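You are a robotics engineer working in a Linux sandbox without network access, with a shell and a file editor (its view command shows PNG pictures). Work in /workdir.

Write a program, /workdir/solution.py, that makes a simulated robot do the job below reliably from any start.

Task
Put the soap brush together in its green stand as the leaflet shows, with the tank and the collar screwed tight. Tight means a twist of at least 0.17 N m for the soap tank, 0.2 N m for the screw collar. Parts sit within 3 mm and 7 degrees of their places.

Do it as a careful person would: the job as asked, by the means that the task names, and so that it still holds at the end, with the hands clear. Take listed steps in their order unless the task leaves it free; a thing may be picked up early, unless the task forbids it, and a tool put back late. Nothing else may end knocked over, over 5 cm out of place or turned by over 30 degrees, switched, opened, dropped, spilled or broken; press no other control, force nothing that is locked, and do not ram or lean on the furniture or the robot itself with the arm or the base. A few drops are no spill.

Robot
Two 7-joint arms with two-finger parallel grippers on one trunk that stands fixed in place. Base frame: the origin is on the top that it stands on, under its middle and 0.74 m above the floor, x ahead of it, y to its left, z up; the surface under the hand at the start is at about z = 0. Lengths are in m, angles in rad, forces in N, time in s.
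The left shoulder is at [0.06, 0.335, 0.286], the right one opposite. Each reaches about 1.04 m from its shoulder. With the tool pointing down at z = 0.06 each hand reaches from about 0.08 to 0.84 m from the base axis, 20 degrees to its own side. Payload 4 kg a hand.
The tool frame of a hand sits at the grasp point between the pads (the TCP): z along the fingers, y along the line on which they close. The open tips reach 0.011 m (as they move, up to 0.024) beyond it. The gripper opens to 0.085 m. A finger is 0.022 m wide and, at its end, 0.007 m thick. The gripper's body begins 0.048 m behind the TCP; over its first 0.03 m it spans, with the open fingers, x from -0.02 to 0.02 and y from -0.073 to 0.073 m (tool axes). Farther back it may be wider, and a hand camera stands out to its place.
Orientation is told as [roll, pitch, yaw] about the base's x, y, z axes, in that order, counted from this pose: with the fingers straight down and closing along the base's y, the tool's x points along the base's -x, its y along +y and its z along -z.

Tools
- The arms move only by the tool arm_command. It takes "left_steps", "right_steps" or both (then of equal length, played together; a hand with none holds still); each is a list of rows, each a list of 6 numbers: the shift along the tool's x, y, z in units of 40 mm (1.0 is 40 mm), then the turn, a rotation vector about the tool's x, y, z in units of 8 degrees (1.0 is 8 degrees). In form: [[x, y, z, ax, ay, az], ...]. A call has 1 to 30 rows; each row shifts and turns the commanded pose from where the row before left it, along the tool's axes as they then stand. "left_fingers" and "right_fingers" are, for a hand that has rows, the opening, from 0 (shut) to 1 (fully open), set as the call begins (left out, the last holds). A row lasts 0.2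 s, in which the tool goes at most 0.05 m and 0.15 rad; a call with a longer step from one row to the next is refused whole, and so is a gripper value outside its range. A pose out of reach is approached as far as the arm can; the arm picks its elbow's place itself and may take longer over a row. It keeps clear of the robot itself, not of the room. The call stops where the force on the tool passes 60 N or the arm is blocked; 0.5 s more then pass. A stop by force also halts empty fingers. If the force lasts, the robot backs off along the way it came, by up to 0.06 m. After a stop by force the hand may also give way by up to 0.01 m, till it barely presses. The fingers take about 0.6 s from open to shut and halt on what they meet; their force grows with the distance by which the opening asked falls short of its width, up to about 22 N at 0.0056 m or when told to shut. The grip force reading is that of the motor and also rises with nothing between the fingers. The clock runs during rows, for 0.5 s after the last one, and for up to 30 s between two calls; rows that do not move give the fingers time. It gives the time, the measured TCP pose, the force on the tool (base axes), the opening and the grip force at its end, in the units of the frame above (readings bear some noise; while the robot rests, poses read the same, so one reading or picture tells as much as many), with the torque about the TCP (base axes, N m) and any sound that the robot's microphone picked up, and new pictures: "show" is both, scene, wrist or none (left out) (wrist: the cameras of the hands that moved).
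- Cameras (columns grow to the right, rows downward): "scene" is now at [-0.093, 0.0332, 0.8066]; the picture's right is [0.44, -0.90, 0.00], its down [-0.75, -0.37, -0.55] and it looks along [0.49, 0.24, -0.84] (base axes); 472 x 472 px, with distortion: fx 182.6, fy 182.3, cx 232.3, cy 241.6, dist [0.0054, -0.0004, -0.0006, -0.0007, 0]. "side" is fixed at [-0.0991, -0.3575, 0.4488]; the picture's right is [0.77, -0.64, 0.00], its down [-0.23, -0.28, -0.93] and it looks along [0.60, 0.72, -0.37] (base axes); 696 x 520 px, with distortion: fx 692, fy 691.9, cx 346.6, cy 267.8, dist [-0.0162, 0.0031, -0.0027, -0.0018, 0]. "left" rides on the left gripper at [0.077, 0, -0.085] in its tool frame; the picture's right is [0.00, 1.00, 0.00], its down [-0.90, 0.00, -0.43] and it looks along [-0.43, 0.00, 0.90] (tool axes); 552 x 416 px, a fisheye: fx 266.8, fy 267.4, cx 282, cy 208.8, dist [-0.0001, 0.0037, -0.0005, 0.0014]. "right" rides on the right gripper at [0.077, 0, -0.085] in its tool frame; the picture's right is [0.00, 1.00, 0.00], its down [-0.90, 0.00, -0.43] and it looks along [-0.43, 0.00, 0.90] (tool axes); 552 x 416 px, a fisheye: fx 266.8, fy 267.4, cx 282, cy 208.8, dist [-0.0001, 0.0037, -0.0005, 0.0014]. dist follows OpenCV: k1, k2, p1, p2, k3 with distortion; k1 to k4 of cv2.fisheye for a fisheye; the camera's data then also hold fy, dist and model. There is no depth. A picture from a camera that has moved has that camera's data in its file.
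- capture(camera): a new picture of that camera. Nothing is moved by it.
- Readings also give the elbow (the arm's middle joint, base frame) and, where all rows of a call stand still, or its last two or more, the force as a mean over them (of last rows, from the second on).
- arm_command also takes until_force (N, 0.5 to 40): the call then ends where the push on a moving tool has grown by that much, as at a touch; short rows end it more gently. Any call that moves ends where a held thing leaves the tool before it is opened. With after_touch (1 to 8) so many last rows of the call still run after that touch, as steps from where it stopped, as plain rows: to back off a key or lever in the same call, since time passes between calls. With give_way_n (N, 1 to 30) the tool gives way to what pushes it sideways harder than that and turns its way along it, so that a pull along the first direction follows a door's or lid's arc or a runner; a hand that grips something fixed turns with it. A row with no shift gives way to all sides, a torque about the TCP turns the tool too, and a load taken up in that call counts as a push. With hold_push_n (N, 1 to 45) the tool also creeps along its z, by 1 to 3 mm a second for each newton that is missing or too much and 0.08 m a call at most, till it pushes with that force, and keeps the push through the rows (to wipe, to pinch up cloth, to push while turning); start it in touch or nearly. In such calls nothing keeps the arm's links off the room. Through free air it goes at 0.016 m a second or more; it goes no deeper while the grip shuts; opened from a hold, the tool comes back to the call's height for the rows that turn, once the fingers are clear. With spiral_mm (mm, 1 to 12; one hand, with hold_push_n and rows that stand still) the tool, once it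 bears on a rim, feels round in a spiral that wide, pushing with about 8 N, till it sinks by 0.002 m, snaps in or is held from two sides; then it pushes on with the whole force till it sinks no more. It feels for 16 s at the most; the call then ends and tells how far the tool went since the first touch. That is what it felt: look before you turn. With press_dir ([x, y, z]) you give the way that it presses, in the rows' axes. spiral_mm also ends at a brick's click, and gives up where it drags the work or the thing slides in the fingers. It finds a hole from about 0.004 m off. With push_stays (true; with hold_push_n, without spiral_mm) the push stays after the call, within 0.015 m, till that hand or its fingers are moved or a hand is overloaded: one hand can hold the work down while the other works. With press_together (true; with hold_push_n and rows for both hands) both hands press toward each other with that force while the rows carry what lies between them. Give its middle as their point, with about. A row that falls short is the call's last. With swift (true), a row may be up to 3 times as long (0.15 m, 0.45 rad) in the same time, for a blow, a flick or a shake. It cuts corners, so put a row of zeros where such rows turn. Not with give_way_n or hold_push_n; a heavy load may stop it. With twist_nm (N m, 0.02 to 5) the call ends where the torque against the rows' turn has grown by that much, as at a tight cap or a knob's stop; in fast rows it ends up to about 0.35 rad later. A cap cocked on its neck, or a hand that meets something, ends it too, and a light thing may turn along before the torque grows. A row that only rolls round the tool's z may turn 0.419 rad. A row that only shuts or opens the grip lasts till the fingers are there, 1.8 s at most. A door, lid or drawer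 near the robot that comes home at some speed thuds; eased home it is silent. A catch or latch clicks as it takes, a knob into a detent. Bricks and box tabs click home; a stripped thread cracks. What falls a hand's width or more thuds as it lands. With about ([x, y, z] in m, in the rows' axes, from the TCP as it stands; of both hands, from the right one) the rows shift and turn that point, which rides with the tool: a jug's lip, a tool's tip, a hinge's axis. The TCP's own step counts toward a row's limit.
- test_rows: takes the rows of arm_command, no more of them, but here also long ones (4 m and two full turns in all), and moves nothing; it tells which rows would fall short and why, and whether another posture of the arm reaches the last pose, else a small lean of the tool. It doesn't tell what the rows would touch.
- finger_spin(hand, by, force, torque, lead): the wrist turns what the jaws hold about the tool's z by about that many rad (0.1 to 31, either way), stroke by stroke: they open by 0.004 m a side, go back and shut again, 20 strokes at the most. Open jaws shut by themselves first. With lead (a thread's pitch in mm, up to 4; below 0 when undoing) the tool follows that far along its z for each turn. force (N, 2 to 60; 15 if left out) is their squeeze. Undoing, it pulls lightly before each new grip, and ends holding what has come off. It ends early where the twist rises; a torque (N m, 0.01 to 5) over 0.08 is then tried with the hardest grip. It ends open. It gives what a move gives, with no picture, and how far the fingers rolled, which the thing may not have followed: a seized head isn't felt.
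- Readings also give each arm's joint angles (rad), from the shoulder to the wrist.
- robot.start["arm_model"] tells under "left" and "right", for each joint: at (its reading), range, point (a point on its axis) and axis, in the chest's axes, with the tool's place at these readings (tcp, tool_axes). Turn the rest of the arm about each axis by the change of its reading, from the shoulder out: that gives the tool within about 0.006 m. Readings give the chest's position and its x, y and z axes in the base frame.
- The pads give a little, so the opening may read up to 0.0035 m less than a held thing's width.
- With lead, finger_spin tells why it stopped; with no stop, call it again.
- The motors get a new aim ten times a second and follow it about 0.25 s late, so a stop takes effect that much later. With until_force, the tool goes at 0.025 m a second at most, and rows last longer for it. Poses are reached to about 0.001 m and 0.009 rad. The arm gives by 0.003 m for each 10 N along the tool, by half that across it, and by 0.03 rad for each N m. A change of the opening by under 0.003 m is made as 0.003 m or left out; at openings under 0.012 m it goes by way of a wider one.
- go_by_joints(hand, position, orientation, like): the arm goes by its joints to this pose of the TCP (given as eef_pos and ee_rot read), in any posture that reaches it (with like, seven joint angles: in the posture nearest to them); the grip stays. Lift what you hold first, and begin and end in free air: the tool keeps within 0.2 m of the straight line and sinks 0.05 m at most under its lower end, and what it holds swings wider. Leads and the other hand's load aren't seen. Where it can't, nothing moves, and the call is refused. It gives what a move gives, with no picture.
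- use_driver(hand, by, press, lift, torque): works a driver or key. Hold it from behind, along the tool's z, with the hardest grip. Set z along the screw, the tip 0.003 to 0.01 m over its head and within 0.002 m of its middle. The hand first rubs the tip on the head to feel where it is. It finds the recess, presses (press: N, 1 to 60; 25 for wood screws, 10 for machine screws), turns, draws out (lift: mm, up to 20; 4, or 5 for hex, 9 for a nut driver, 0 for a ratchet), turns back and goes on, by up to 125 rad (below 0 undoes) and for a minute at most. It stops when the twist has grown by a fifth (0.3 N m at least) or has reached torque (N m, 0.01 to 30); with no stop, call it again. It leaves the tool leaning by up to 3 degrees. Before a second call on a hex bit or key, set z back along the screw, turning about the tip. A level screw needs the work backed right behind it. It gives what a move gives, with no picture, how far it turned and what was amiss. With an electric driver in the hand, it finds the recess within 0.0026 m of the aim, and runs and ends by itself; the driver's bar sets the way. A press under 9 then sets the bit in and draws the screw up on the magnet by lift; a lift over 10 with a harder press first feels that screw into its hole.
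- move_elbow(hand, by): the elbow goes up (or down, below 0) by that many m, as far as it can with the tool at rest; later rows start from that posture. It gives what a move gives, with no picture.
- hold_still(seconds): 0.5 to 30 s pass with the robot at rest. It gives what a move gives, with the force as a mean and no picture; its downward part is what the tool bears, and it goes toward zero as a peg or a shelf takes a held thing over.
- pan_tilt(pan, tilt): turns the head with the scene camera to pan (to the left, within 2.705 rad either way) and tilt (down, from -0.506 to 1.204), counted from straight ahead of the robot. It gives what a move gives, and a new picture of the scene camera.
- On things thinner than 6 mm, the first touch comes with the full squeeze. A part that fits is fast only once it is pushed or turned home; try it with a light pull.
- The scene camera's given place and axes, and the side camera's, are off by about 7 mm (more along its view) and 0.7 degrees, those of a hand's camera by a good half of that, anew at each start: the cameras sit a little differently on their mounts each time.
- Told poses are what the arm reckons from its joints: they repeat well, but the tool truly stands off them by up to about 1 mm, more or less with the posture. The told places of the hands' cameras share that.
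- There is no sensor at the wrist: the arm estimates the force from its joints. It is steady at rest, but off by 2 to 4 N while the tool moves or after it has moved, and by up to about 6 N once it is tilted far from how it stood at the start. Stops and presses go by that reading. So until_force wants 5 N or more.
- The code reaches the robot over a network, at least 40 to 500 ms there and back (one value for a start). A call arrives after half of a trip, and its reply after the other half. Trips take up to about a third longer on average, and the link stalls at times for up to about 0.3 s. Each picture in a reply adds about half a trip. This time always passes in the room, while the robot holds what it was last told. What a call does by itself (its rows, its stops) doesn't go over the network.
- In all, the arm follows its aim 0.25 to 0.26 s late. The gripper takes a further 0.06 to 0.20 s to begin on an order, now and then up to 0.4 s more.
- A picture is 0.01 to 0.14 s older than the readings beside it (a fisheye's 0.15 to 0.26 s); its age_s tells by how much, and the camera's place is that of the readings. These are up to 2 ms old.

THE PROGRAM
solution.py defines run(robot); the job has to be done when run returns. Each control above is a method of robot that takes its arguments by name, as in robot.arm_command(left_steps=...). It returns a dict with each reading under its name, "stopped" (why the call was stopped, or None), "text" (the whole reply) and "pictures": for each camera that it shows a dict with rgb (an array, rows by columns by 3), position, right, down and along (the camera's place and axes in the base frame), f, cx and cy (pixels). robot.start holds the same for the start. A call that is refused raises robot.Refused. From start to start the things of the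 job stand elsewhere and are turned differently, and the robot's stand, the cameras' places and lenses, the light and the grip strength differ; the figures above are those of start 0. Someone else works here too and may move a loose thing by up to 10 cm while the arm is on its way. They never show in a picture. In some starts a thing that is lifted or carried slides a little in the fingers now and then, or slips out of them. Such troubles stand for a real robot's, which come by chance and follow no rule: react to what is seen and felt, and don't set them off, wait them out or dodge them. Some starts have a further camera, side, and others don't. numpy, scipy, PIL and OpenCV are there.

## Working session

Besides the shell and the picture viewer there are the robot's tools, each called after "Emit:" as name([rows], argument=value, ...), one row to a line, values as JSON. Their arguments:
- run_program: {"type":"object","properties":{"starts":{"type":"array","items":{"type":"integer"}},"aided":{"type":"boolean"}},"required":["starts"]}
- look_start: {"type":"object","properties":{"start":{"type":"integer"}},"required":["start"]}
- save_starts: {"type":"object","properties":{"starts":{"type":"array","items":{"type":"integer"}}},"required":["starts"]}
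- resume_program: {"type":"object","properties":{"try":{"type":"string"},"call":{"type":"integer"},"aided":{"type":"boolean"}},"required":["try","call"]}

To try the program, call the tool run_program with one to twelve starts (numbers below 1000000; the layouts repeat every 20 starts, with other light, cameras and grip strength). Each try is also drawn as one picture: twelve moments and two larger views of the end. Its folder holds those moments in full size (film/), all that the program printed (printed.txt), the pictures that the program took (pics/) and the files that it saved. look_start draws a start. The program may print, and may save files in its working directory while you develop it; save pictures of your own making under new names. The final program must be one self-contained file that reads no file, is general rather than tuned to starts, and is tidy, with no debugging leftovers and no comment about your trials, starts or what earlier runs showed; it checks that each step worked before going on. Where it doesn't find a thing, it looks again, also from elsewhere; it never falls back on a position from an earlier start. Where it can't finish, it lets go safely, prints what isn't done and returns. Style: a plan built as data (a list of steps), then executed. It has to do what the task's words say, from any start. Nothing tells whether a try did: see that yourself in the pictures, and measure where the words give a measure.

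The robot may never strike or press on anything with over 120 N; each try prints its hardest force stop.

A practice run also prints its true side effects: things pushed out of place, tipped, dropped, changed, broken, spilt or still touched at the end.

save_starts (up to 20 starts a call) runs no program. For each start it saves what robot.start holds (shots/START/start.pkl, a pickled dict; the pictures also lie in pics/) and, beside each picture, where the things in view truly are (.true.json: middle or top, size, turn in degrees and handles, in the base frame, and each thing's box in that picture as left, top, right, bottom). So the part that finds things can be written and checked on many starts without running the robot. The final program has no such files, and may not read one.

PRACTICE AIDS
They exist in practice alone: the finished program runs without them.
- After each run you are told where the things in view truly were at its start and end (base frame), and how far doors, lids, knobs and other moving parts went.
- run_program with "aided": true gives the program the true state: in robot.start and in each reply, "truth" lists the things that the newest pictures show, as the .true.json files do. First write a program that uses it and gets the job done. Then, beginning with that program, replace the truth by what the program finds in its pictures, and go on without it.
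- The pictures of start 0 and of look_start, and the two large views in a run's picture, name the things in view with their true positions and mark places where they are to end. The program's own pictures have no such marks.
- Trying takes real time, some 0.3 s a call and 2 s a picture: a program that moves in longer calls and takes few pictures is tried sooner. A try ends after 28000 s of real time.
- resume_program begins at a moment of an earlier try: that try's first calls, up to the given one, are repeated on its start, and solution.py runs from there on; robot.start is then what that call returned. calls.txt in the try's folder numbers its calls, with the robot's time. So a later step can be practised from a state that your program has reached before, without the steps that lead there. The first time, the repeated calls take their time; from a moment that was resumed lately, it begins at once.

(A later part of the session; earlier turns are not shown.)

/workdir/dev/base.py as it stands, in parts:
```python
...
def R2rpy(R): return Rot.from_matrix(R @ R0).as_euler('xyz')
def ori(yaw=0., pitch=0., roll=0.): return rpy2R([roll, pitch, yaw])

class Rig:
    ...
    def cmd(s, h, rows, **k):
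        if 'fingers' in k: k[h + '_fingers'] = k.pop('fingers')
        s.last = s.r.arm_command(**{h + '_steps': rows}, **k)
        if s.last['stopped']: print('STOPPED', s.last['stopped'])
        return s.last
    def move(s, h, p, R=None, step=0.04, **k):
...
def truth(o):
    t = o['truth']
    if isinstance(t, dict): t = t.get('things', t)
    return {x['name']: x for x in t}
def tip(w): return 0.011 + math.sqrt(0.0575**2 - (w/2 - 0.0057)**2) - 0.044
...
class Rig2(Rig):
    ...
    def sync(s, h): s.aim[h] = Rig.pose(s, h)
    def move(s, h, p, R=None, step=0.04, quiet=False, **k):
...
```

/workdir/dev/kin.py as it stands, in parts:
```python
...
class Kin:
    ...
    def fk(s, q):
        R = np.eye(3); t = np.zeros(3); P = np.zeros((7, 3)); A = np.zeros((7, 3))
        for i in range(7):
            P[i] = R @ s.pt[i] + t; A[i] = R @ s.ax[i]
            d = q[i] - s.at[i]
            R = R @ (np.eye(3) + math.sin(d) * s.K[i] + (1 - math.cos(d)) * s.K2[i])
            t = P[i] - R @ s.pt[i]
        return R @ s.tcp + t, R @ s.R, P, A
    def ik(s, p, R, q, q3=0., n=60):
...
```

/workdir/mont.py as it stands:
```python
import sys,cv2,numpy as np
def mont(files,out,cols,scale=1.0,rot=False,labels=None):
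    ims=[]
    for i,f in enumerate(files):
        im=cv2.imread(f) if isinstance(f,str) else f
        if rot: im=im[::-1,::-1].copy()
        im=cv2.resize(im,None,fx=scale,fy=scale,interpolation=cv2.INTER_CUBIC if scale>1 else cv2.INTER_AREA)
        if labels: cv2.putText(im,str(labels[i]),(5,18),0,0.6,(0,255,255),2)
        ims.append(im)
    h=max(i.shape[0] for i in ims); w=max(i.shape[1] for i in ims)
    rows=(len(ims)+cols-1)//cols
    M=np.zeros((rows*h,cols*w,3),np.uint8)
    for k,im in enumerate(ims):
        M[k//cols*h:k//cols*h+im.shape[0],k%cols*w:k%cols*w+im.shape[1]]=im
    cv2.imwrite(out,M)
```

```bash
cd /workdir && cat runs/011_start3/printed.txt | cut -c1-260; tail -3 runs/011_start3/calls.txt
```

```text
press [0.3649, 0.1368, 0.0811] [-0.005, -0.003, -2.997] F [-1.1, 1.1, 14.9] T [0.27, 0.38, -0.01] 0.0515 110.5 -1.616 [('stand', 0.0, 129.0), (' head', 0.006, 78.0), (' tank', 0.04, 69.0)] []
turn [0.3651, 0.1361, 0.0807] [-0.004, -0.004, 2.445] F [-1.3, 0.5, 12.3] T [-0.06, 0.35, 0.17] 0.0515 112.7 -0.883 [('stand', 0.0, 129.0), (' head', 0.006, 77.0), (' tank', 0.04, 20.0)] []
turn [0.3649, 0.1356, 0.0803] [-0.002, -0.004, 1.611] F [-1.7, -1.1, 14.2] T [-0.06, 0.09, 0.01] 0.0515 115.0 -0.131 [('stand', 0.0, 129.0), (' head', 0.006, 76.0), (' tank', 0.039, -27.0)] []
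turn [0.3649, 0.136, 0.08] [0.002, 0.0, 0.777] F [-1.0, -0.1, 16.9] T [0.14, 0.04, 0.01] 0.0515 117.3 0.648 [('stand', 0.0, 129.0), (' head', 0.006, 75.0), (' tank', 0.038, -75.0)] []
turn [0.3649, 0.1364, 0.0796] [0.002, -0.002, -0.064] F [-1.6, 1.1, 14.3] T [-0.03, 0.23, 0.12] 0.0515 119.7 1.438 [('stand', 0.0, 129.0), (' head', 0.006, 74.0), (' tank', 0.038, -124.0)] []
ease [0.3648, 0.1366, 0.0798] [0.0, -0.002, -0.064] F [0.5, -1.1, 4.5] T [0.02, 0.24, 0.15] 0.0515 120.5 1.438 [('stand', 0.0, 129.0), (' head', 0.006, 74.0), (' tank', 0.038, -124.0)] []
open [0.3648, 0.1364, 0.08] [0.003, -0.002, -0.064] F [0.9, -0.6, -0.4] T [0.08, 0.25, 0.13] 0.0723 122.3 1.438 [('stand', 0.0, 129.0), (' head', 0.006, 74.0), (' tank', 0.039, -124.0)] []
back [0.3639, 0.1365, 0.0776] [-0.005, -0.003, -2.995] F [-2.3, -0.7, 0.6] T [0.26, -0.13, 0.0] 0.0723 125.2 -0.082 [('stand', 0.0, 129.0), (' head', 0.006, 74.0), (' tank', 0.039, -124.0)] []
move left [0.364 0.137 0.081] err [0.7 1.3 0.1] [-0.002  0.003 -0.004] F [-3.3, -1.5, 0.4] T [0.36, -0.42, -0.08] w 0.0723 t 126.1 q [1.08, 0.562, 0.726, 2.126, -0.613, 0.672, -0.07]
shut [0.3647, 0.1378, 0.0814] [0.0, -0.003, -3.006] F [-1.8, -1.1, 1.6] T [0.04, -0.15, -0.04] 0.0521 128.1 -0.077 [('stand', 0.0, 129.0), (' head', 0.006, 75.0), (' tank', 0.039, -123.0)] []
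press [0.365, 0.1373, 0.0812] [0.0, -0.003, -3.004] F [-3.8, 0.4, 14.8] T [0.11, -0.06, -0.04] 0.0521 129.7 -0.075 [('stand', 0.0, 129.0), (' head', 0.006, 75.0), (' tank', 0.038, -123.0)] []
turn [0.3655, 0.1373, 0.0807] [0.0, -0.004, 2.443] F [-3.5, 0.9, 14.9] T [0.09, 0.29, 0.16] 0.0521 132.0 0.543 [('stand', 0.0, 129.0), (' head', 0.006, 74.0), (' tank', 0.038, -171.0)] []
turn [0.366, 0.1374, 0.0803] [-0.003, 0.0, 1.604] F [-1.7, 0.5, 13.8] T [-0.03, 0.24, -0.03] 0.0521 134.3 1.155 [('stand', 0.0, 129.0), (' head', 0.006, 73.0), (' tank', 0.037, 141.0)] []
turn [0.3664, 0.137, 0.0801] [-0.005, -0.002, 0.768] F [0.5, 0.9, 15.4] T [0.19, 0.33, -0.09] 0.0521 136.7 1.752 [('stand', 0.0, 129.0), (' head', 0.006, 72.0), (' tank', 0.037, 93.0)] []
turn [0.3668, 0.1362, 0.0797] [-0.002, -0.005, -0.072] F [-0.8, -0.4, 14.1] T [0.04, 0.11, 0.01] 0.0521 138.9 2.349 [('stand', 0.0, 129.0), (' head', 0.006, 72.0), (' tank', 0.037, 45.0)] []
ease [0.3666, 0.1363, 0.0799] [-0.002, -0.005, -0.072] F [-0.3, -2.4, 6.6] T [-0.09, 0.14, 0.05] 0.0521 139.9 2.349 [('stand', 0.0, 129.0), (' head', 0.006, 72.0), (' tank', 0.037, 45.0)] []
open [0.3666, 0.1364, 0.0799] [-0.002, -0.003, -0.072] F [-1.0, -0.1, 1.1] T [-0.17, 0.11, 0.03] 0.0729 141.8 2.349 [('stand', 0.0, 129.0), (' head', 0.006, 72.0), (' tank', 0.037, 45.0)] []
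back [0.3647, 0.138, 0.0768] [0.002, 0.002, -2.999] F [-1.7, -0.8, 0.3] T [0.23, -0.07, -0.05] 0.0729 145.0 0.258 [('stand', 0.0, 129.0), (' head', 0.006, 72.0), (' tank', 0.037, 45.0)] []
move left [0.364 0.137 0.081] err [ 0.1 -0.6  0.4] [-0.002 -0.002 -0.   ] F [-0.8, -1.5, -0.9] T [0.29, 0.15, -0.13] w 0.0729 t 145.9 q [1.335, 0.747, 1.159, 2.136, -0.923, 0.897, 0.244]
shut [0.3642, 0.1366, 0.0816] [-0.003, 0.001, -3.0] F [-1.4, -1.0, -0.7] T [0.15, 0.05, -0.15] 0.0512 147.8 0.237 [('stand', 0.0, 129.0), (' head', 0.006, 71.0), (' tank', 0.037, 45.0)] []
press [0.3645, 0.1365, 0.0814] [-0.003, 0.001, -3.0] F [-2.8, 0.6, 14.9] T [0.21, 0.17, -0.12] 0.0512 149.3 0.236 [('stand', 0.0, 129.0), (' head', 0.006, 72.0), (' tank', 0.037, 45.0)] []
turn [0.3652, 0.1373, 0.0812] [-0.002, 0.002, 2.447] F [-2.7, 1.9, 14.3] T [0.06, -0.1, 0.07] 0.0512 151.6 0.902 [('stand', 0.0, 128.0), (' head', 0.006, 71.0), (' tank', 0.036, -3.0)] []
turn [0.3662, 0.1368, 0.0808] [-0.002, 0.002, 1.607] F [-0.4, 2.9, 15.0] T [-0.13, 0.13, 0.2] 0.0512 153.9 1.531 [('stand', 0.0, 128.0), (' head', 0.006, 70.0), (' tank', 0.036, -51.0)] []
turn [0.3669, 0.1361, 0.0804] [-0.004, 0.0, 0.77] F [1.7, 2.2, 14.8] T [-0.01, 0.0, 0.12] 0.0512 156.2 2.136 [('stand', 0.0, 128.0), (' head', 0.006, 69.0), (' tank', 0.035, -99.0)] []
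turn [0.3667, 0.135, 0.0802] [-0.003, -0.004, -0.072] F [0.1, 0.3, 16.0] T [-0.12, 0.43, 0.11] 0.0512 158.5 2.726 [('stand', 0.0, 128.0), (' head', 0.006, 68.0), (' tank', 0.035, -148.0)] []
ease [0.3658, 0.1349, 0.0804] [-0.002, -0.004, -0.072] F [1.5, -0.8, 6.6] T [-0.26, 0.31, 0.16] 0.0512 159.4 2.719 [('stand', 0.0, 128.0), (' head', 0.006, 68.0), (' tank', 0.035, -148.0)] []
open [0.3657, 0.135, 0.0805] [-0.002, -0.004, -0.072] F [-0.1, 0.6, 0.8] T [-0.12, 0.27, 0.12] 0.0723 161.2 2.719 [('stand', 0.0, 128.0), (' head', 0.006, 68.0), (' tank', 0.035, -148.0)] []
back [0.3638, 0.1362, 0.0773] [-0.002, 0.002, -3.002] F [-0.3, -0.3, -0.5] T [0.03, 0.13, 0.08] 0.0723 164.6 0.339 [('stand', 0.0, 128.0), (' head', 0.006, 68.0), (' tank', 0.035, -148.0)] []
move left [0.364 0.137 0.081] err [0.3 0.5 0.2] [0.    0.    0.001] F [-1.5, 1.2, 0.6] T [-0.32, -0.06, 0.03] w 0.0723 t 165.5 q [1.384, 0.838, 1.288, 2.136, -1.004, 1.007, 0.332]
move left [0.364 0.137 0.2  ] err [0.  0.9 0. ] [ 0.    -0.002  0.001] F [-1.3, -1.1, 0.7] T [0.13, 0.09, -0.05] w 0.0723 t 166.7 q [1.557, 0.661, 1.557, 1.976, -0.707, 1.244, 0.117]
108 165.5 s arm_command
109 166.7 s arm_command
110 167.0 s capture
```

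```bash
cd /workdir && cat >> dev/base.py <<'EOF'
def side_R(a, th):
    z = np.array([math.cos(th) * math.cos(a), math.cos(th) * math.sin(a), -math.sin(th)])
    x = np.array([math.sin(th) * math.cos(a), math.sin(th) * math.sin(a), math.cos(th)])
    return np.column_stack([x, np.cross(z, x), z])
def look(o, tag='', h='left'):
    T = truth(o)
    print(tag, h[0], o[h+'_eef_pos'], o[h+'_ee_rot'], 'F', o[h+'_wrist_force'], 'T', o[h+'_torque'], o[h+'_width'], o['time_s'], o[h+'_joint angles'][6], [(n[-5:], T[n]['centre'][:2], T[n]['foot_top_z'][0], T[n]['yaw'], T[n]['tilt']) for n in ('brush stand', 'bristle head', 'soap tank', 'pump button', 'screw collar') if n in T], [l for l in o['text'].split('\n') if not l.startswith(('left', 'right_', 'chest', 'head', 'time'))], o['stopped'])
EOF
cat > dev/e11.py <<'EOF'
def run(robot):
    g = Rig2(robot); h = 'left'; H = 'right'
    c = np.array([0.365, 0.1355])
    a = math.radians(60); th = math.radians(22)
    Rh = side_R(a, th); z = Rh[:, 2]; x = Rh[:, 0]
    u = np.array([math.cos(a), math.sin(a), 0])
    corner = np.r_[c, 0.0245] + 0.012 * u
    p = corner + 0.011 * x - tip(0.054) * z
    pre = p - 0.07 * z + [0, 0, 0.04]
    print('holder', p, R2rpy(Rh))
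    g.last = o = robot.move_elbow(hand=h, by=0.2); print(o['left_joint angles'])
    g.move(h, [c[0], c[1], 0.22], ori(a - math.pi))
    g.last = o = robot.move_elbow(hand=h, by=0.2); print(o['left_joint angles'])
    g.last = o = robot.go_by_joints(hand=H, position=[float(v) for v in pre + [0, 0, 0.1]], orientation=[float(v) for v in R2rpy(Rh)], like=[0.934,1.213,0,2.345,-3.035,1.635,0.046])
    print(o['text']); g.sync(H)
    o = g.move(H, pre, Rh, fingers=1., show='both')
    o = g.move(H, p - 0.05 * z, Rh, show='both')
    o = g.move(H, p, Rh, step=0.01, until_force=8, show='both'); look(o, 'in', H)
    o = g.cmd(H, [[0]*6]*3, fingers=0., show='both'); look(o, 'shut', H)
    robot.capture(camera='side')
    for zz in (0.15, 0.12, 0.10, 0.09, 0.085):
        o = g.move(h, [c[0], c[1], zz], step=0.01, until_force=8, show='both'); look(o, 'down')
        robot.capture(camera='side')
    for d in (-3, -2, -1, 1, 2, 3):
        print(d, robot.test_rows(left_steps=[[0,0,0,0,0,d]]*5)['text'])
EOF
cat dev/base.py dev/kin.py dev/e11.py > solution.py
```

```text
(no output)
```

Emit:
resume_program(try="011_start3", call=110, aided=true)

```text
start 3: the program crashed; ended at 173 s after 4 calls; force stops 0; side effects: none; picture: runs/012_start3/film.png
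truly, at the start (base frame, m): brush stand middle [0.364, 0.137, 0.011], turned 129.0 degrees; bristle head middle [0.482, 0.302, 0.019], turned 69.0 degrees; soap valve middle [0.367, 0.303, 0.013], turned -83.0 degrees; pump spring middle [0.269, 0.08, 0.013], turned -114.0 degrees; pump piston middle [0.243, 0.19, 0.014], turned -60.0 degrees; pump button middle [0.443, -0.129, 0.01], turned -62.0 degrees; soap tank middle [0.271, 0.006, 0.026], turned 73.0 degrees; screw collar middle [0.491, 0.196, 0.007], turned 78.0 degrees; caddy divider middle [0.328, -0.193, 0.081], turned 0.0 degrees; olive slice middle [0.411, 0.51, 0.021], turned -90.0 degrees; salami slice middle [0.329, 0.51, 0.021], turned -90.0 degrees; serving board middle [0.429, 0.51, 0.005], turned -90.0 degrees; leaflet middle [0.637, 0.11, 0.133], turned -90.0 degrees; plate hoop middle [0.328, -0.223, 0.052], turned -90.0 degrees; garlic dip middle [0.494, 0.545, 0.024], turned -90.0 degrees; pesto dip middle [0.534, 0.475, 0.024], turned -90.0 degrees
truly, at the end (base frame, m): brush stand middle [0.365, 0.136, 0.011], turned 128.0 degrees; bristle head middle [0.365, 0.135, 0.025], turned 68.0 degrees; soap valve middle [0.364, 0.136, 0.047], turned -91.0 degrees; pump spring middle [0.365, 0.136, 0.063], turned -121.0 degrees; pump piston middle [0.366, 0.136, 0.08], turned -72.0 degrees; pump button middle [0.443, -0.129, 0.01], turned -62.0 degrees; soap tank middle [0.365, 0.135, 0.061], turned -148.0 degrees; screw collar middle [0.491, 0.196, 0.007], turned 78.0 degrees; caddy divider middle [0.328, -0.193, 0.081], turned 0.0 degrees; plate hoop middle [0.328, -0.253, 0.052], turned -90.0 degrees; plate hoop middle [0.328, -0.223, 0.052], turned -90.0 degrees; plate hoop middle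 [0.328, -0.283, 0.052], turned -90.0 degrees; plate hoop middle [0.328, -0.313, 0.052], turned -90.0 degrees; plate hoop middle [0.328, -0.343, 0.052], turned -90.0 degrees; plate hoop middle [0.328, -0.373, 0.052], turned -90.0 degrees; hoop holder middle [0.328, -0.283, 0.026], turned -90.0 degrees
holder [0.36359872 0.13307291 0.0423445 ] [ 0.          1.18682389 -2.0943951 ]
[1.119, 0.29, 0.707, 1.958, -0.229, 0.976, -0.445]
move left [0.365  0.1355 0.22  ] err [ 0.3 -0.1  0.9] [ 0.     0.004 -0.004] F [0.5, -0.5, 0.9] T [0.24, 0.22, 0.12] w 0.0723 t 171.6 q [1.269, 0.291, 0.897, 1.918, -0.264, 1.056, -1.302]
[1.086, 0.253, 0.649, 1.913, -0.182, 1.035, -1.4]
Traceback (most recent call last):
  File "solution.py", line 129, in run
    g.last = o = robot.go_by_joints(hand=H, position=[float(v) for v in pre + [0, 0, 0.1]], orientation=[float(v) for v in R2rpy(Rh)], like=[0.934,1.213,0,2.345,-3.035,1.635,0.046])
                 ~~~~~~~~~~~~~~~~~~^^^^^^^^^^^^^^^^^^^^^^^^^^^^^^^^^^^^^^^^^^^^^^^^^^^^^^^^^^^^^^^^^^^^^^^^^^^^^^^^^^^^^^^^^^^^^^^^^^^^^^^^^^^^^^^^^^^^^^^^^^^^^^^^^^^^^^^^^^^^^^^^^^
Refused: it found no way there; nothing moved
```

```bash
cd /workdir && cat > t3.py <<'EOF'
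exec(open('dev/base.py').read()); exec(open('dev/kin.py').read())
st = pickle.load(open('shots/3/start.pkl','rb'))
K = Kin(st,'right'); print(K.lim); print(Kin(st,'left').lim)
c = np.array([0.365,0.1355])
for ad in (20,40,60,80,100,120):
  for thd in (22,):
    a=math.radians(ad); th=math.radians(thd)
    Rh = side_R(a, th); z = Rh[:, 2]; x = Rh[:, 0]
    u = np.array([math.cos(a), math.sin(a), 0])
    p = np.r_[c, 0.0245] + 0.012 * u + 0.011 * x - tip(0.054) * z
    for pp in (p, p-0.07*z+[0,0,0.14]):
      for seed in ([0.9,1.2,0,2.3,0,-1.5,0],[-0.9,1.2,0,2.3,0,-1.5,0]):
        q,e = K.ik(pp,Rh,seed)
        if e<1e-3: print(ad,thd,np.round(q,2),np.round(K.fk(q)[2][3],3)); break
EOF
python t3.py
```

```text
[[-3.05433  3.05433]
 [-2.19911  2.19911]
 [-3.05433  3.05433]
 [ 0.03491  2.53073]
 [-3.05433  3.05433]
 [-2.04204  2.04204]
 [-3.05433  3.05433]]
[[-3.05433  3.05433]
 [-2.19911  2.19911]
 [-3.05433  3.05433]
 [ 0.03491  2.53073]
 [-3.05433  3.05433]
 [-2.04204  2.04204]
 [-3.05433  3.05433]]
20 22 [ 1.48  1.11  0.    2.06 -1.12 -1.2  -0.03] [0.1   0.045 0.473]
20 22 [ 1.65  0.64  0.    2.2  -1.43 -1.12  0.33] [ 0.046 -0.08   0.624]
40 22 [ 1.28  1.15  0.    2.29 -0.54 -1.44 -0.16] [0.176 0.036 0.459]
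40 22 [ 1.43  0.58  0.    2.53 -0.74 -1.16  0.02] [ 0.098 -0.104  0.639]
60 22 [ 0.93  1.17  0.    2.36  0.11 -1.58  0.05] [ 0.298 -0.023  0.449]
60 22 [ 0.89  0.58  0.    2.65  0.16 -1.27  0.01] [ 0.21  -0.155  0.638]
80 22 [ 0.61  1.13  0.    2.23  0.74 -1.35  0.16] [ 0.375 -0.116  0.465]
80 22 [ 0.44  0.58  0.    2.44  1.   -1.12 -0.11] [ 0.272 -0.236  0.637]
100 22 [ 0.47  1.11  0.    1.96  1.3  -1.17 -0.07] [ 0.4   -0.165  0.472]
100 22 [ 0.3   0.67  0.    2.07  1.61 -1.17 -0.43] [ 0.312 -0.256  0.615]
120 22 [ 0.44  1.16  0.    1.61  1.79 -1.24 -0.38] [ 0.412 -0.169  0.452]
120 22 [ 0.32  0.83  0.    1.63  1.97 -1.4  -0.67] [ 0.357 -0.239  0.57 ]
```

```bash
cd /workdir && cat > dev/e11.py <<'EOF'
def hops(g, K, H, q1, n):
    q0 = np.array(g.last[H + '_joint angles'])
    for t in np.linspace(0, 1, n + 1)[1:]:
        q = q0 + (q1 - q0) * t; p, R, _, _ = K.fk(q)
        g.last = o = g.r.go_by_joints(hand=H, position=[float(v) for v in p], orientation=[float(v) for v in R2rpy(R)], like=[float(v) for v in q])
        print('hop', np.round(q, 2), o[H + '_joint angles'], np.round(p, 3), o[H + '_eef_pos'], o['time_s'], o['stopped'])
    g.sync(H)
def run(robot):
    g = Rig2(robot) if 'left_eef_pos' in robot.start else None
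    st = pickle.load(open('/workdir/shots/3/start.pkl', 'rb')) if 'arm_model' not in robot.start else robot.start
    h = 'left'; H = 'right'; K = Kin(st, H)
    c = np.array([0.365, 0.1355])
    a = math.radians(80); th = math.radians(22)
    Rh = side_R(a, th); z = Rh[:, 2]; x = Rh[:, 0]
    u = np.array([math.cos(a), math.sin(a), 0])
    corner = np.r_[c, 0.0245] + 0.012 * u
    p = corner + 0.011 * x - tip(0.054) * z
    pre = p - 0.06 * z + [0, 0, 0.04]
    print('holder', p, R2rpy(Rh))
    g.move(h, [c[0], c[1], 0.22], ori(a - math.pi))
    g.move(h, [c[0] , c[1] + 0.1, 0.25], ori(a - math.pi))
    g.last = o = robot.move_elbow(hand=h, by=0.2); print(o['left_joint angles'])
    q1, e = K.ik(p - 0.06 * z + [0, 0, 0.16], Rh, [0.9, 1.2, 0, 2.3, 0, -1.5, 0])
    hops(g, K, H, q1, 4)
    o = g.move(H, pre, Rh, fingers=1., show='both')
    o = g.move(H, p - 0.05 * z, Rh, show='both')
    o = g.move(H, p, Rh, step=0.01, until_force=8, show='both'); look(o, 'in', H)
    o = g.cmd(H, [[0]*6]*3, fingers=0., show='both'); look(o, 'shut', H)
    robot.capture(camera='side')
    g.move(h, [c[0], c[1], 0.22], ori(a - math.pi))
    for zz in (0.15, 0.12, 0.10, 0.09, 0.085):
        o = g.move(h, [c[0], c[1], zz], step=0.01, until_force=8, show='both'); look(o, 'down')
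        robot.capture(camera='side')
    for d in (-3, -2, -1, 1, 2, 3):
        print(d, robot.test_rows(left_steps=[[0,0,0,0,0,d]]*5)['text'])
EOF
cat dev/base.py dev/kin.py dev/e11.py > solution.py
```

```text
(no output)
```

Emit:
resume_program(try="011_start3", call=109, aided=true)

```text
start 3: the program ran to its end; ended at 206 s after 29 calls; force stops 0; side effects: sb tank is still touched; picture: runs/013_start3/film.png
truly, at the start (base frame, m): brush stand middle [0.364, 0.137, 0.011], turned 129.0 degrees; bristle head middle [0.482, 0.302, 0.019], turned 69.0 degrees; soap valve middle [0.367, 0.303, 0.013], turned -83.0 degrees; pump spring middle [0.269, 0.08, 0.013], turned -114.0 degrees; pump piston middle [0.243, 0.19, 0.014], turned -60.0 degrees; pump button middle [0.443, -0.129, 0.01], turned -62.0 degrees; soap tank middle [0.271, 0.006, 0.026], turned 73.0 degrees; screw collar middle [0.491, 0.196, 0.007], turned 78.0 degrees; caddy divider middle [0.328, -0.193, 0.081], turned 0.0 degrees; olive slice middle [0.411, 0.51, 0.021], turned -90.0 degrees; salami slice middle [0.329, 0.51, 0.021], turned -90.0 degrees; serving board middle [0.429, 0.51, 0.005], turned -90.0 degrees; leaflet middle [0.637, 0.11, 0.133], turned -90.0 degrees; plate hoop middle [0.328, -0.223, 0.052], turned -90.0 degrees; garlic dip middle [0.494, 0.545, 0.024], turned -90.0 degrees; pesto dip middle [0.534, 0.475, 0.024], turned -90.0 degrees
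truly, at the end (base frame, m): brush stand middle [0.365, 0.136, 0.011], turned 128.0 degrees; bristle head middle [0.365, 0.136, 0.025], turned 68.0 degrees; soap valve middle [0.364, 0.136, 0.047], turned -91.0 degrees; pump spring middle [0.365, 0.136, 0.063], turned -121.0 degrees; pump piston middle [0.366, 0.136, 0.08], turned -73.0 degrees; pump button middle [0.443, -0.129, 0.01], turned -62.0 degrees; soap tank middle [0.365, 0.135, 0.061], turned -148.0 degrees; screw collar middle [0.491, 0.196, 0.007], turned 78.0 degrees; leaflet middle [0.637, 0.11, 0.133], turned -90.0 degrees; caddy divider middle [0.329, -0.193, 0.081], turned 0.0 degrees; plate hoop middle [0.328, -0.222, 0.052], turned -90.0 degrees; salami slice middle [0.329, 0.51, 0.021], turned -90.0 degrees; olive slice middle [0.411, 0.51, 0.021], turned -90.0 degrees; drain bung middle [0.226, -0.22, 0.013], turned -90.0 degrees; pesto dip middle [0.534, 0.475, 0.024], turned -90.0 degrees; serving board middle [0.429, 0.51, 0.005], turned -90.0 degrees
 0.12  ] err [-0.1 -0.1 -0.4] [ 0.001  0.004 -0.007] F [-0.5, -1.4, -0.5] T [0.07, 0.23, 0.2] w 0.0723 t 200.4 q [1.204, 0.511, 0.883, 2.08, -0.555, 0.803, -1.37]
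down l [0.3649, 0.1354, 0.1196] [-0.004, 0.0, -1.752] F [-0.5, -1.4, -0.5] T [0.07, 0.23, 0.2] 0.0723 200.4 -1.37 [('stand', [0.365, 0.136], 0.0, 128.0, 0), (' head', [0.365, 0.136], 0.006, 68.0, 0), (' tank', [0.365, 0.136], 0.035, -148.0, 0), ('utton', [0.443, -0.129], 0.0, -62.0, 0), ('ollar', [0.491, 0.196], 0.0, 78.0, 0)] ['hardest press of base, trunk or arm so far: 63 N', 'stops so far: 1'] None
move left [0.365  0.1355 0.1   ] err [ 0.  -0.3 -0.4] [ 0.001  0.004 -0.007] F [0.3, -1.2, -0.9] T [0.22, 0.38, 0.12] w 0.0723 t 202.3 q [1.166, 0.548, 0.838, 2.103, -0.607, 0.75, -1.326]
down l [0.365, 0.1352, 0.0996] [-0.004, 0.0, -1.752] F [0.3, -1.2, -0.9] T [0.22, 0.38, 0.12] 0.0723 202.3 -1.326 [('stand', [0.365, 0.136], 0.0, 128.0, 0), (' head', [0.365, 0.136], 0.006, 68.0, 0), (' tank', [0.365, 0.136], 0.035, -148.0, 0), ('utton', [0.443, -0.129], 0.0, -62.0, 0), ('ollar', [0.491, 0.196], 0.0, 78.0, 0)] ['hardest press of base, trunk or arm so far: 63 N', 'stops so far: 1'] None
move left [0.365  0.1355 0.09  ] err [ 0.  -0.6 -0.6] [ 0.001  0.004 -0.007] F [0.2, -1.4, 0.0] T [0.2, 0.17, 0.06] w 0.0723 t 203.7 q [1.147, 0.569, 0.813, 2.112, -0.635, 0.724, -1.304]
down l [0.365, 0.1349, 0.0894] [-0.004, 0.0, -1.752] F [0.2, -1.4, 0.0] T [0.2, 0.17, 0.06] 0.0723 203.7 -1.304 [('stand', [0.365, 0.136], 0.0, 128.0, 0), (' head', [0.365, 0.136], 0.006, 68.0, 0), (' tank', [0.365, 0.136], 0.035, -148.0, 0), ('utton', [0.443, -0.129], 0.0, -62.0, 0), ('ollar', [0.491, 0.196], 0.0, 78.0, 0)] ['hardest press of base, trunk or arm so far: 63 N', 'stops so far: 1'] None
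move left [0.365  0.1355 0.085 ] err [-0.2  0.3 -0.2] [-0.003  0.002 -0.007] F [-1.3, 1.2, 3.5] T [-0.17, -0.06, 0.0] w 0.0723 t 204.9 q [1.133, 0.576, 0.799, 2.119, -0.651, 0.709, -1.286]
down l [0.3648, 0.1358, 0.0848] [-0.002, -0.003, -1.752] F [-1.3, 1.2, 3.5] T [-0.17, -0.06, 0.0] 0.0723 204.9 -1.286 [('stand', [0.365, 0.136], 0.0, 128.0, 0), (' head', [0.365, 0.136], 0.006, 68.0, 0), (' tank', [0.365, 0.136], 0.035, -148.0, 0), ('utton', [0.443, -0.129], 0.0, -62.0, 0), ('ollar', [0.491, 0.196], 0.0, 78.0, 0)] ['hardest press of base, trunk or arm so far: 63 N', 'stops so far: 1'] None
-3 every row is in reach
-2 every row is in reach
-1 every row is in reach
1 every row is in reach
2 every row is in reach
3 every row is in reach
```

```bash
cd /workdir && cat runs/013_start3/printed.txt | cut -c1-420 | head -32; ls runs/013_start3/pics
```

```text
holder [0.36451334 0.13274002 0.0423445 ] [ 0.          1.18682389 -1.74532925]
move left [0.365  0.1355 0.22  ] err [ 0.2 -0.6  0.1] [ 0.     0.002 -0.004] F [0.3, 0.8, 1.4] T [-0.13, 0.15, -0.06] w 0.0723 t 169.5 q [1.538, 0.911, 1.843, 1.925, -0.864, 1.559, -0.916]
move left [0.365  0.2355 0.25  ] err [ 1.  -0.5  0.2] [-0.003  0.002 -0.007] F [-0.3, 0.5, 0.2] T [-0.22, -0.05, -0.03] w 0.0723 t 170.9 q [1.412, 0.757, 1.916, 1.977, -0.707, 1.499, -0.709]
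[1.304, 0.154, 1.155, 1.976, -0.159, 1.112, -1.47]
hop [0.46 0.05 0.1  2.1  0.26 0.68 2.06] [0.447, 0.051, 0.077, 2.091, 0.267, 0.688, 2.054] [ 0.438 -0.237  0.248] [0.4379, -0.2378, 0.2478] 176.7 None
hop [0.47 0.21 0.06 2.2  0.51 0.1  1.31] [0.476, 0.208, 0.079, 2.201, 0.449, 0.094, 1.374] [ 0.512 -0.153  0.218] [0.5113, -0.1528, 0.2175] 179.7 None
hop [ 0.47  0.37  0.03  2.31  0.76 -0.49  0.56] [0.445, 0.37, 0.005, 2.304, 0.749, -0.482, 0.578] [ 0.48  -0.023  0.2  ] [0.4799, -0.0232, 0.1992] 182.6 None
hop [ 0.47  0.53  0.    2.41  1.01 -1.07 -0.18] [0.433, 0.532, -0.049, 2.41, 0.997, -1.051, -0.164] [0.355 0.078 0.225] [0.3544, 0.078, 0.2244] 185.6 None
move right [0.3549 0.078  0.1048] err [0.6 0.4 0.2] [-0.001 -0.004  0.002] F [3.8, -4.1, -0.5] T [0.42, 0.3, 0.52] w 0.0851 t 186.8 q [0.459, 0.958, -0.012, 2.402, 0.869, -1.316, 0.192]
move right [0.3565 0.0871 0.0611] err [-0.4  0.1  0.6] [-0.    -0.003  0.002] F [3.5, -2.8, -1.8] T [0.48, 0.29, 0.46] w 0.0851 t 188.2 q [0.475, 1.098, -0.028, 2.346, 0.829, -1.363, 0.262]
STOPPED stopped in row 5 (right hand): the arm was blocked (forearm on something outside); the commanded pose is now the measured one
  SHORT []
move right [0.3645 0.1327 0.0423] err [ 0.2  0.2 11.5] [ 0.009 -0.009  0.005] F [3.1, -2.2, -2.2] T [0.43, 0.11, 0.35] w 0.0851 t 191.1 q [0.555, 1.108, -0.068, 2.239, 0.744, -1.302, 0.206]
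in r [0.3647, 0.1329, 0.0538] [0.019, 1.197, -1.723] F [3.1, -2.2, -2.2] T [0.43, 0.11, 0.35] 0.0851 191.1 0.206 [('stand', [0.365, 0.136], 0.0, 128.0, 0), (' head', [0.365, 0.135], 0.006, 68.0, 0), (' tank', [0.365, 0.135], 0.035, -148.0, 0), ('utton', [0.443, -0.129], 0.0, -62.0, 0), ('ollar', [0.491, 0.196], 0.0, 78.0, 0)] ["right joints allow a turn about the tool's z of: [5.585, -3.84]", 'the right forearm leant
shut r [0.3645, 0.1329, 0.0541] [0.019, 1.197, -1.723] F [3.0, -2.4, -1.9] T [0.46, 0.16, 0.36] 0.0515 193.0 0.206 [('stand', [0.365, 0.136], 0.0, 128.0, 0), (' head', [0.365, 0.136], 0.006, 68.0, 0), (' tank', [0.365, 0.136], 0.035, -148.0, 0), ('utton', [0.443, -0.129], 0.0, -62.0, 0), ('ollar', [0.491, 0.196], 0.0, 78.0, 0)] ["right joints allow a turn about the tool's z of: [5.585, -3.84]", 'hardest press of base
move left [0.365  0.1355 0.22  ] err [ 0.2 -0.2 -0.7] [ 0.002  0.002 -0.007] F [-1.4, 0.8, 0.6] T [-0.22, 0.16, 0.07] w 0.0723 t 194.8 q [1.36, 0.328, 1.031, 1.923, -0.319, 1.07, -1.583]
move left [0.365  0.1355 0.15  ] err [ 0.4 -0.3 -0.4] [-0.001  0.002 -0.007] F [0.1, 0.6, 0.9] T [-0.09, 0.22, 0.12] w 0.0723 t 198.2 q [1.258, 0.456, 0.944, 2.042, -0.482, 0.883, -1.433]
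down l [0.3654, 0.1352, 0.1496] [-0.002, -0.001, -1.752] F [0.1, 0.6, 0.9] T [-0.09, 0.22, 0.12] 0.0723 198.2 -1.433 [('stand', [0.365, 0.136], 0.0, 128.0, 0), (' head', [0.365, 0.136], 0.006, 68.0, 0), (' tank', [0.365, 0.136], 0.035, -148.0, 0), ('utton', [0.443, -0.129], 0.0, -62.0, 0), ('ollar', [0.491, 0.196], 0.0, 78.0, 0)] ['hardest press of base, trunk or arm so far: 63 N', 'stops so far: 1'] None
move left [0.365  0.1355 0.12  ] err [-0.1 -0.1 -0.4] [ 0.001  0.004 -0.007] F [-0.5, -1.4, -0.5] T [0.07, 0.23, 0.2] w 0.0723 t 200.4 q [1.204, 0.511, 0.883, 2.08, -0.555, 0.803, -1.37]
down l [0.3649, 0.1354, 0.1196] [-0.004, 0.0, -1.752] F [-0.5, -1.4, -0.5] T [0.07, 0.23, 0.2] 0.0723 200.4 -1.37 [('stand', [0.365, 0.136], 0.0, 128.0, 0), (' head', [0.365, 0.136], 0.006, 68.0, 0), (' tank', [0.365, 0.136], 0.035, -148.0, 0), ('utton', [0.443, -0.129], 0.0, -62.0, 0), ('ollar', [0.491, 0.196], 0.0, 78.0, 0)] ['hardest press of base, trunk or arm so far: 63 N', 'stops so far: 1'] None
move left [0.365  0.1355 0.1   ] err [ 0.  -0.3 -0.4] [ 0.001  0.004 -0.007] F [0.3, -1.2, -0.9] T [0.22, 0.38, 0.12] w 0.0723 t 202.3 q [1.166, 0.548, 0.838, 2.103, -0.607, 0.75, -1.326]
down l [0.365, 0.1352, 0.0996] [-0.004, 0.0, -1.752] F [0.3, -1.2, -0.9] T [0.22, 0.38, 0.12] 0.0723 202.3 -1.326 [('stand', [0.365, 0.136], 0.0, 128.0, 0), (' head', [0.365, 0.136], 0.006, 68.0, 0), (' tank', [0.365, 0.136], 0.035, -148.0, 0), ('utton', [0.443, -0.129], 0.0, -62.0, 0), ('ollar', [0.491, 0.196], 0.0, 78.0, 0)] ['hardest press of base, trunk or arm so far: 63 N', 'stops so far: 1'] None
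move left [0.365  0.1355 0.09  ] err [ 0.  -0.6 -0.6] [ 0.001  0.004 -0.007] F [0.2, -1.4, 0.0] T [0.2, 0.17, 0.06] w 0.0723 t 203.7 q [1.147, 0.569, 0.813, 2.112, -0.635, 0.724, -1.304]
down l [0.365, 0.1349, 0.0894] [-0.004, 0.0, -1.752] F [0.2, -1.4, 0.0] T [0.2, 0.17, 0.06] 0.0723 203.7 -1.304 [('stand', [0.365, 0.136], 0.0, 128.0, 0), (' head', [0.365, 0.136], 0.006, 68.0, 0), (' tank', [0.365, 0.136], 0.035, -148.0, 0), ('utton', [0.443, -0.129], 0.0, -62.0, 0), ('ollar', [0.491, 0.196], 0.0, 78.0, 0)] ['hardest press of base, trunk or arm so far: 63 N', 'stops so far: 1'] None
move left [0.365  0.1355 0.085 ] err [-0.2  0.3 -0.2] [-0.003  0.002 -0.007] F [-1.3, 1.2, 3.5] T [-0.17, -0.06, 0.0] w 0.0723 t 204.9 q [1.133, 0.576, 0.799, 2.119, -0.651, 0.709, -1.286]
down l [0.3648, 0.1358, 0.0848] [-0.002, -0.003, -1.752] F [-1.3, 1.2, 3.5] T [-0.17, -0.06, 0.0] 0.0723 204.9 -1.286 [('stand', [0.365, 0.136], 0.0, 128.0, 0), (' head', [0.365, 0.136], 0.006, 68.0, 0), (' tank', [0.365, 0.136], 0.035, -148.0, 0), ('utton', [0.443, -0.129], 0.0, -62.0, 0), ('ollar', [0.491, 0.196], 0.0, 78.0, 0)] ['hardest press of base, trunk or arm so far: 63 N', 'stops so far: 1'] None
-3 every row is in reach
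-2 every row is in reach
-1 every row is in reach
1 every row is in reach
2 every row is in reach
3 every row is in reach
140_left.json
140_left.png
140_scene.json
140_scene.png
149_right.json
149_right.png
149_scene.json
149_scene.png
150_right.json
150_right.png
150_scene.json
150_scene.png
151_right.json
151_right.png
151_scene.json
151_scene.png
152_right.json
152_right.png
152_scene.json
152_scene.png
153_side.json
153_side.png
155_left.json
155_left.png
155_scene.json
155_scene.png
156_side.json
156_side.png
157_left.json
157_left.png
157_scene.json
157_scene.png
158_side.json
158_side.png
159_left.json
159_left.png
159_scene.json
159_scene.png
160_side.json
160_side.png
161_left.json
161_left.png
161_scene.json
161_scene.png
162_side.json
162_side.png
163_left.json
163_left.png
163_scene.json
163_scene.png
164_side.json
164_side.png
```

View /workdir/runs/013_start3/film.png

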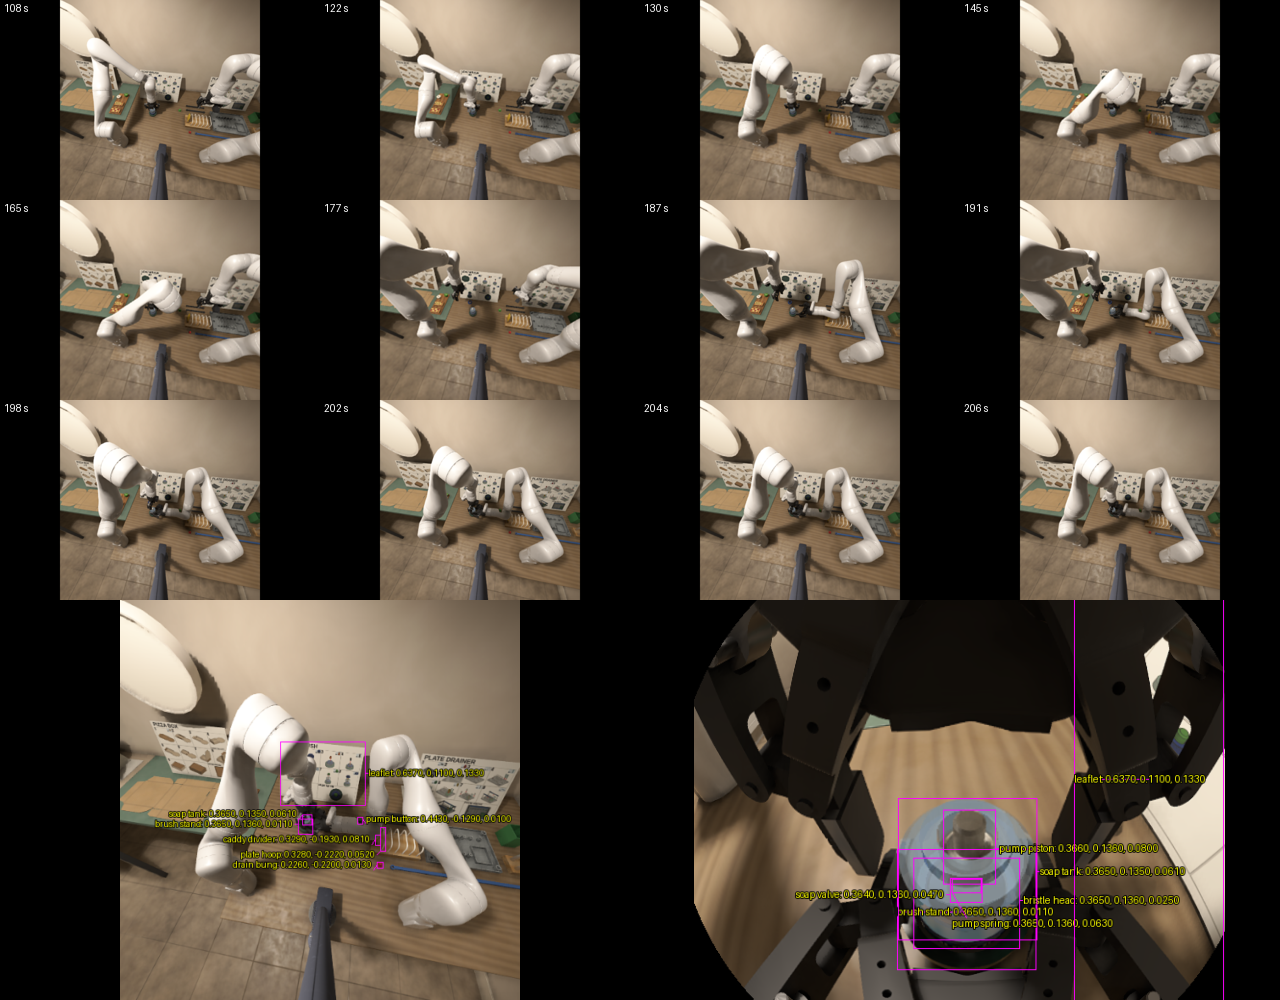

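```bash
cd /workdir && python -c "
from mont import mont
P='runs/013_start3/pics/'
mont([P+'153_side.png',P+'164_side.png',P+'149_right.png',P+'150_right.png',P+'152_right.png',P+'163_left.png'],'v/a.png',2)"; grep -o "the right forearm leant[^']*" runs/013_start3/printed.txt
```

```text
the right forearm leant on something, up to 63 N
```

View /workdir/v/a.png

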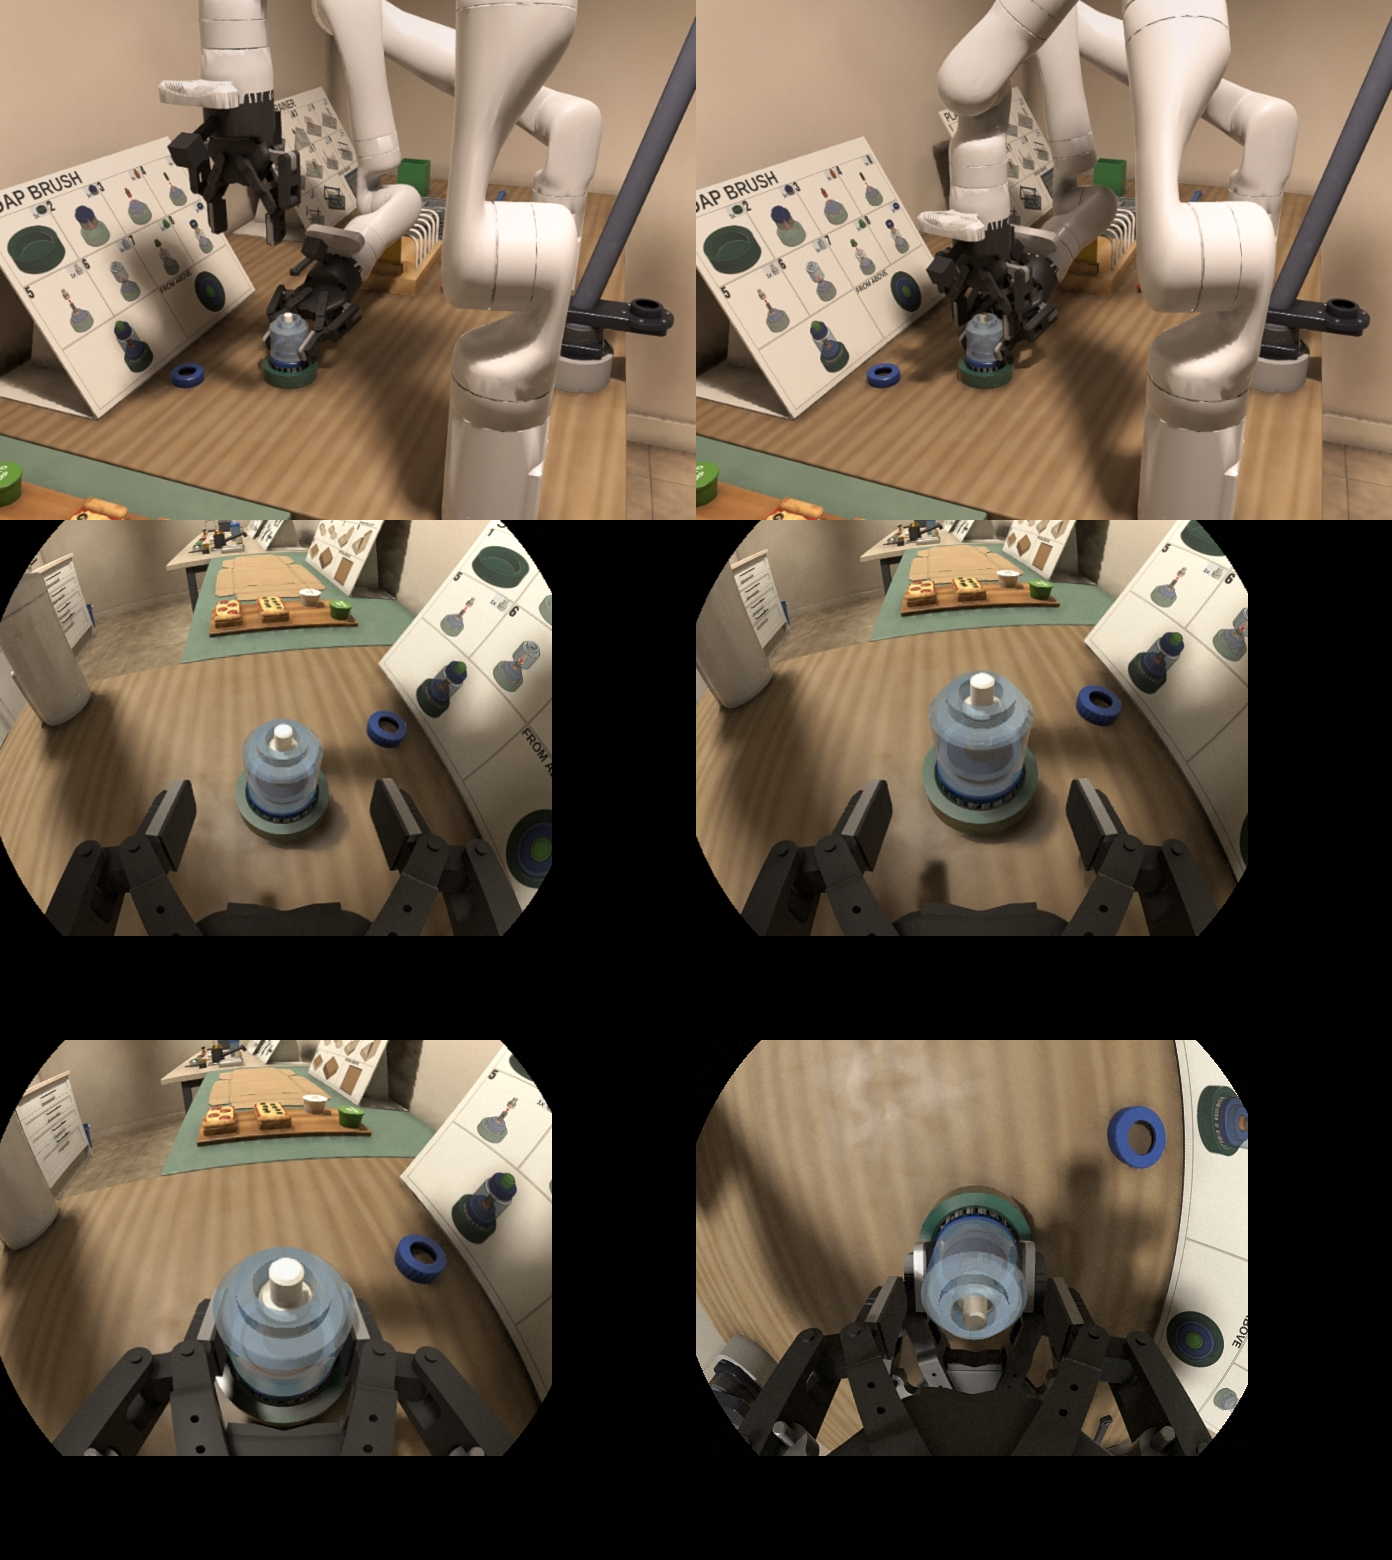

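```bash
cd /workdir && python - <<'EOF'
s=open('dev/e11.py').read()
s=s.replace("a = math.radians(80)","a = math.radians(55)").replace("pre = p - 0.06 * z + [0, 0, 0.04]","pre = p - 0.02 * z + [0, 0, 0.06]").replace("K.ik(p - 0.06 * z + [0, 0, 0.16]","K.ik(p + [0, 0, 0.16]").replace("o = g.move(H, p - 0.05 * z, Rh, show='both')","o = g.move(H, p - 0.02 * z, Rh, show='both')")
s=s[:s.index("    for zz in")]+'''    for zz in (0.12, 0.086):
        o = g.move(h, [c[0], c[1], zz], step=0.01, until_force=8, show='both'); look(o, 'down')
    o = g.move(h, [c[0], c[1], 0.086], ori(a - math.pi + 0.4), until_force=8, show='both'); look(o, 'back')
    o = g.cmd(h, [[0]*6]*3, fingers=0., show='both'); look(o, 'shut')
    robot.capture(camera='side')
    o = g.cmd(h, [[0]*6]*3); look(o, 'rest')
'''
open('dev/e12.py','w').write(s)
EOF
cat dev/base.py dev/kin.py dev/e12.py > solution.py
```

```text
(no output)
```

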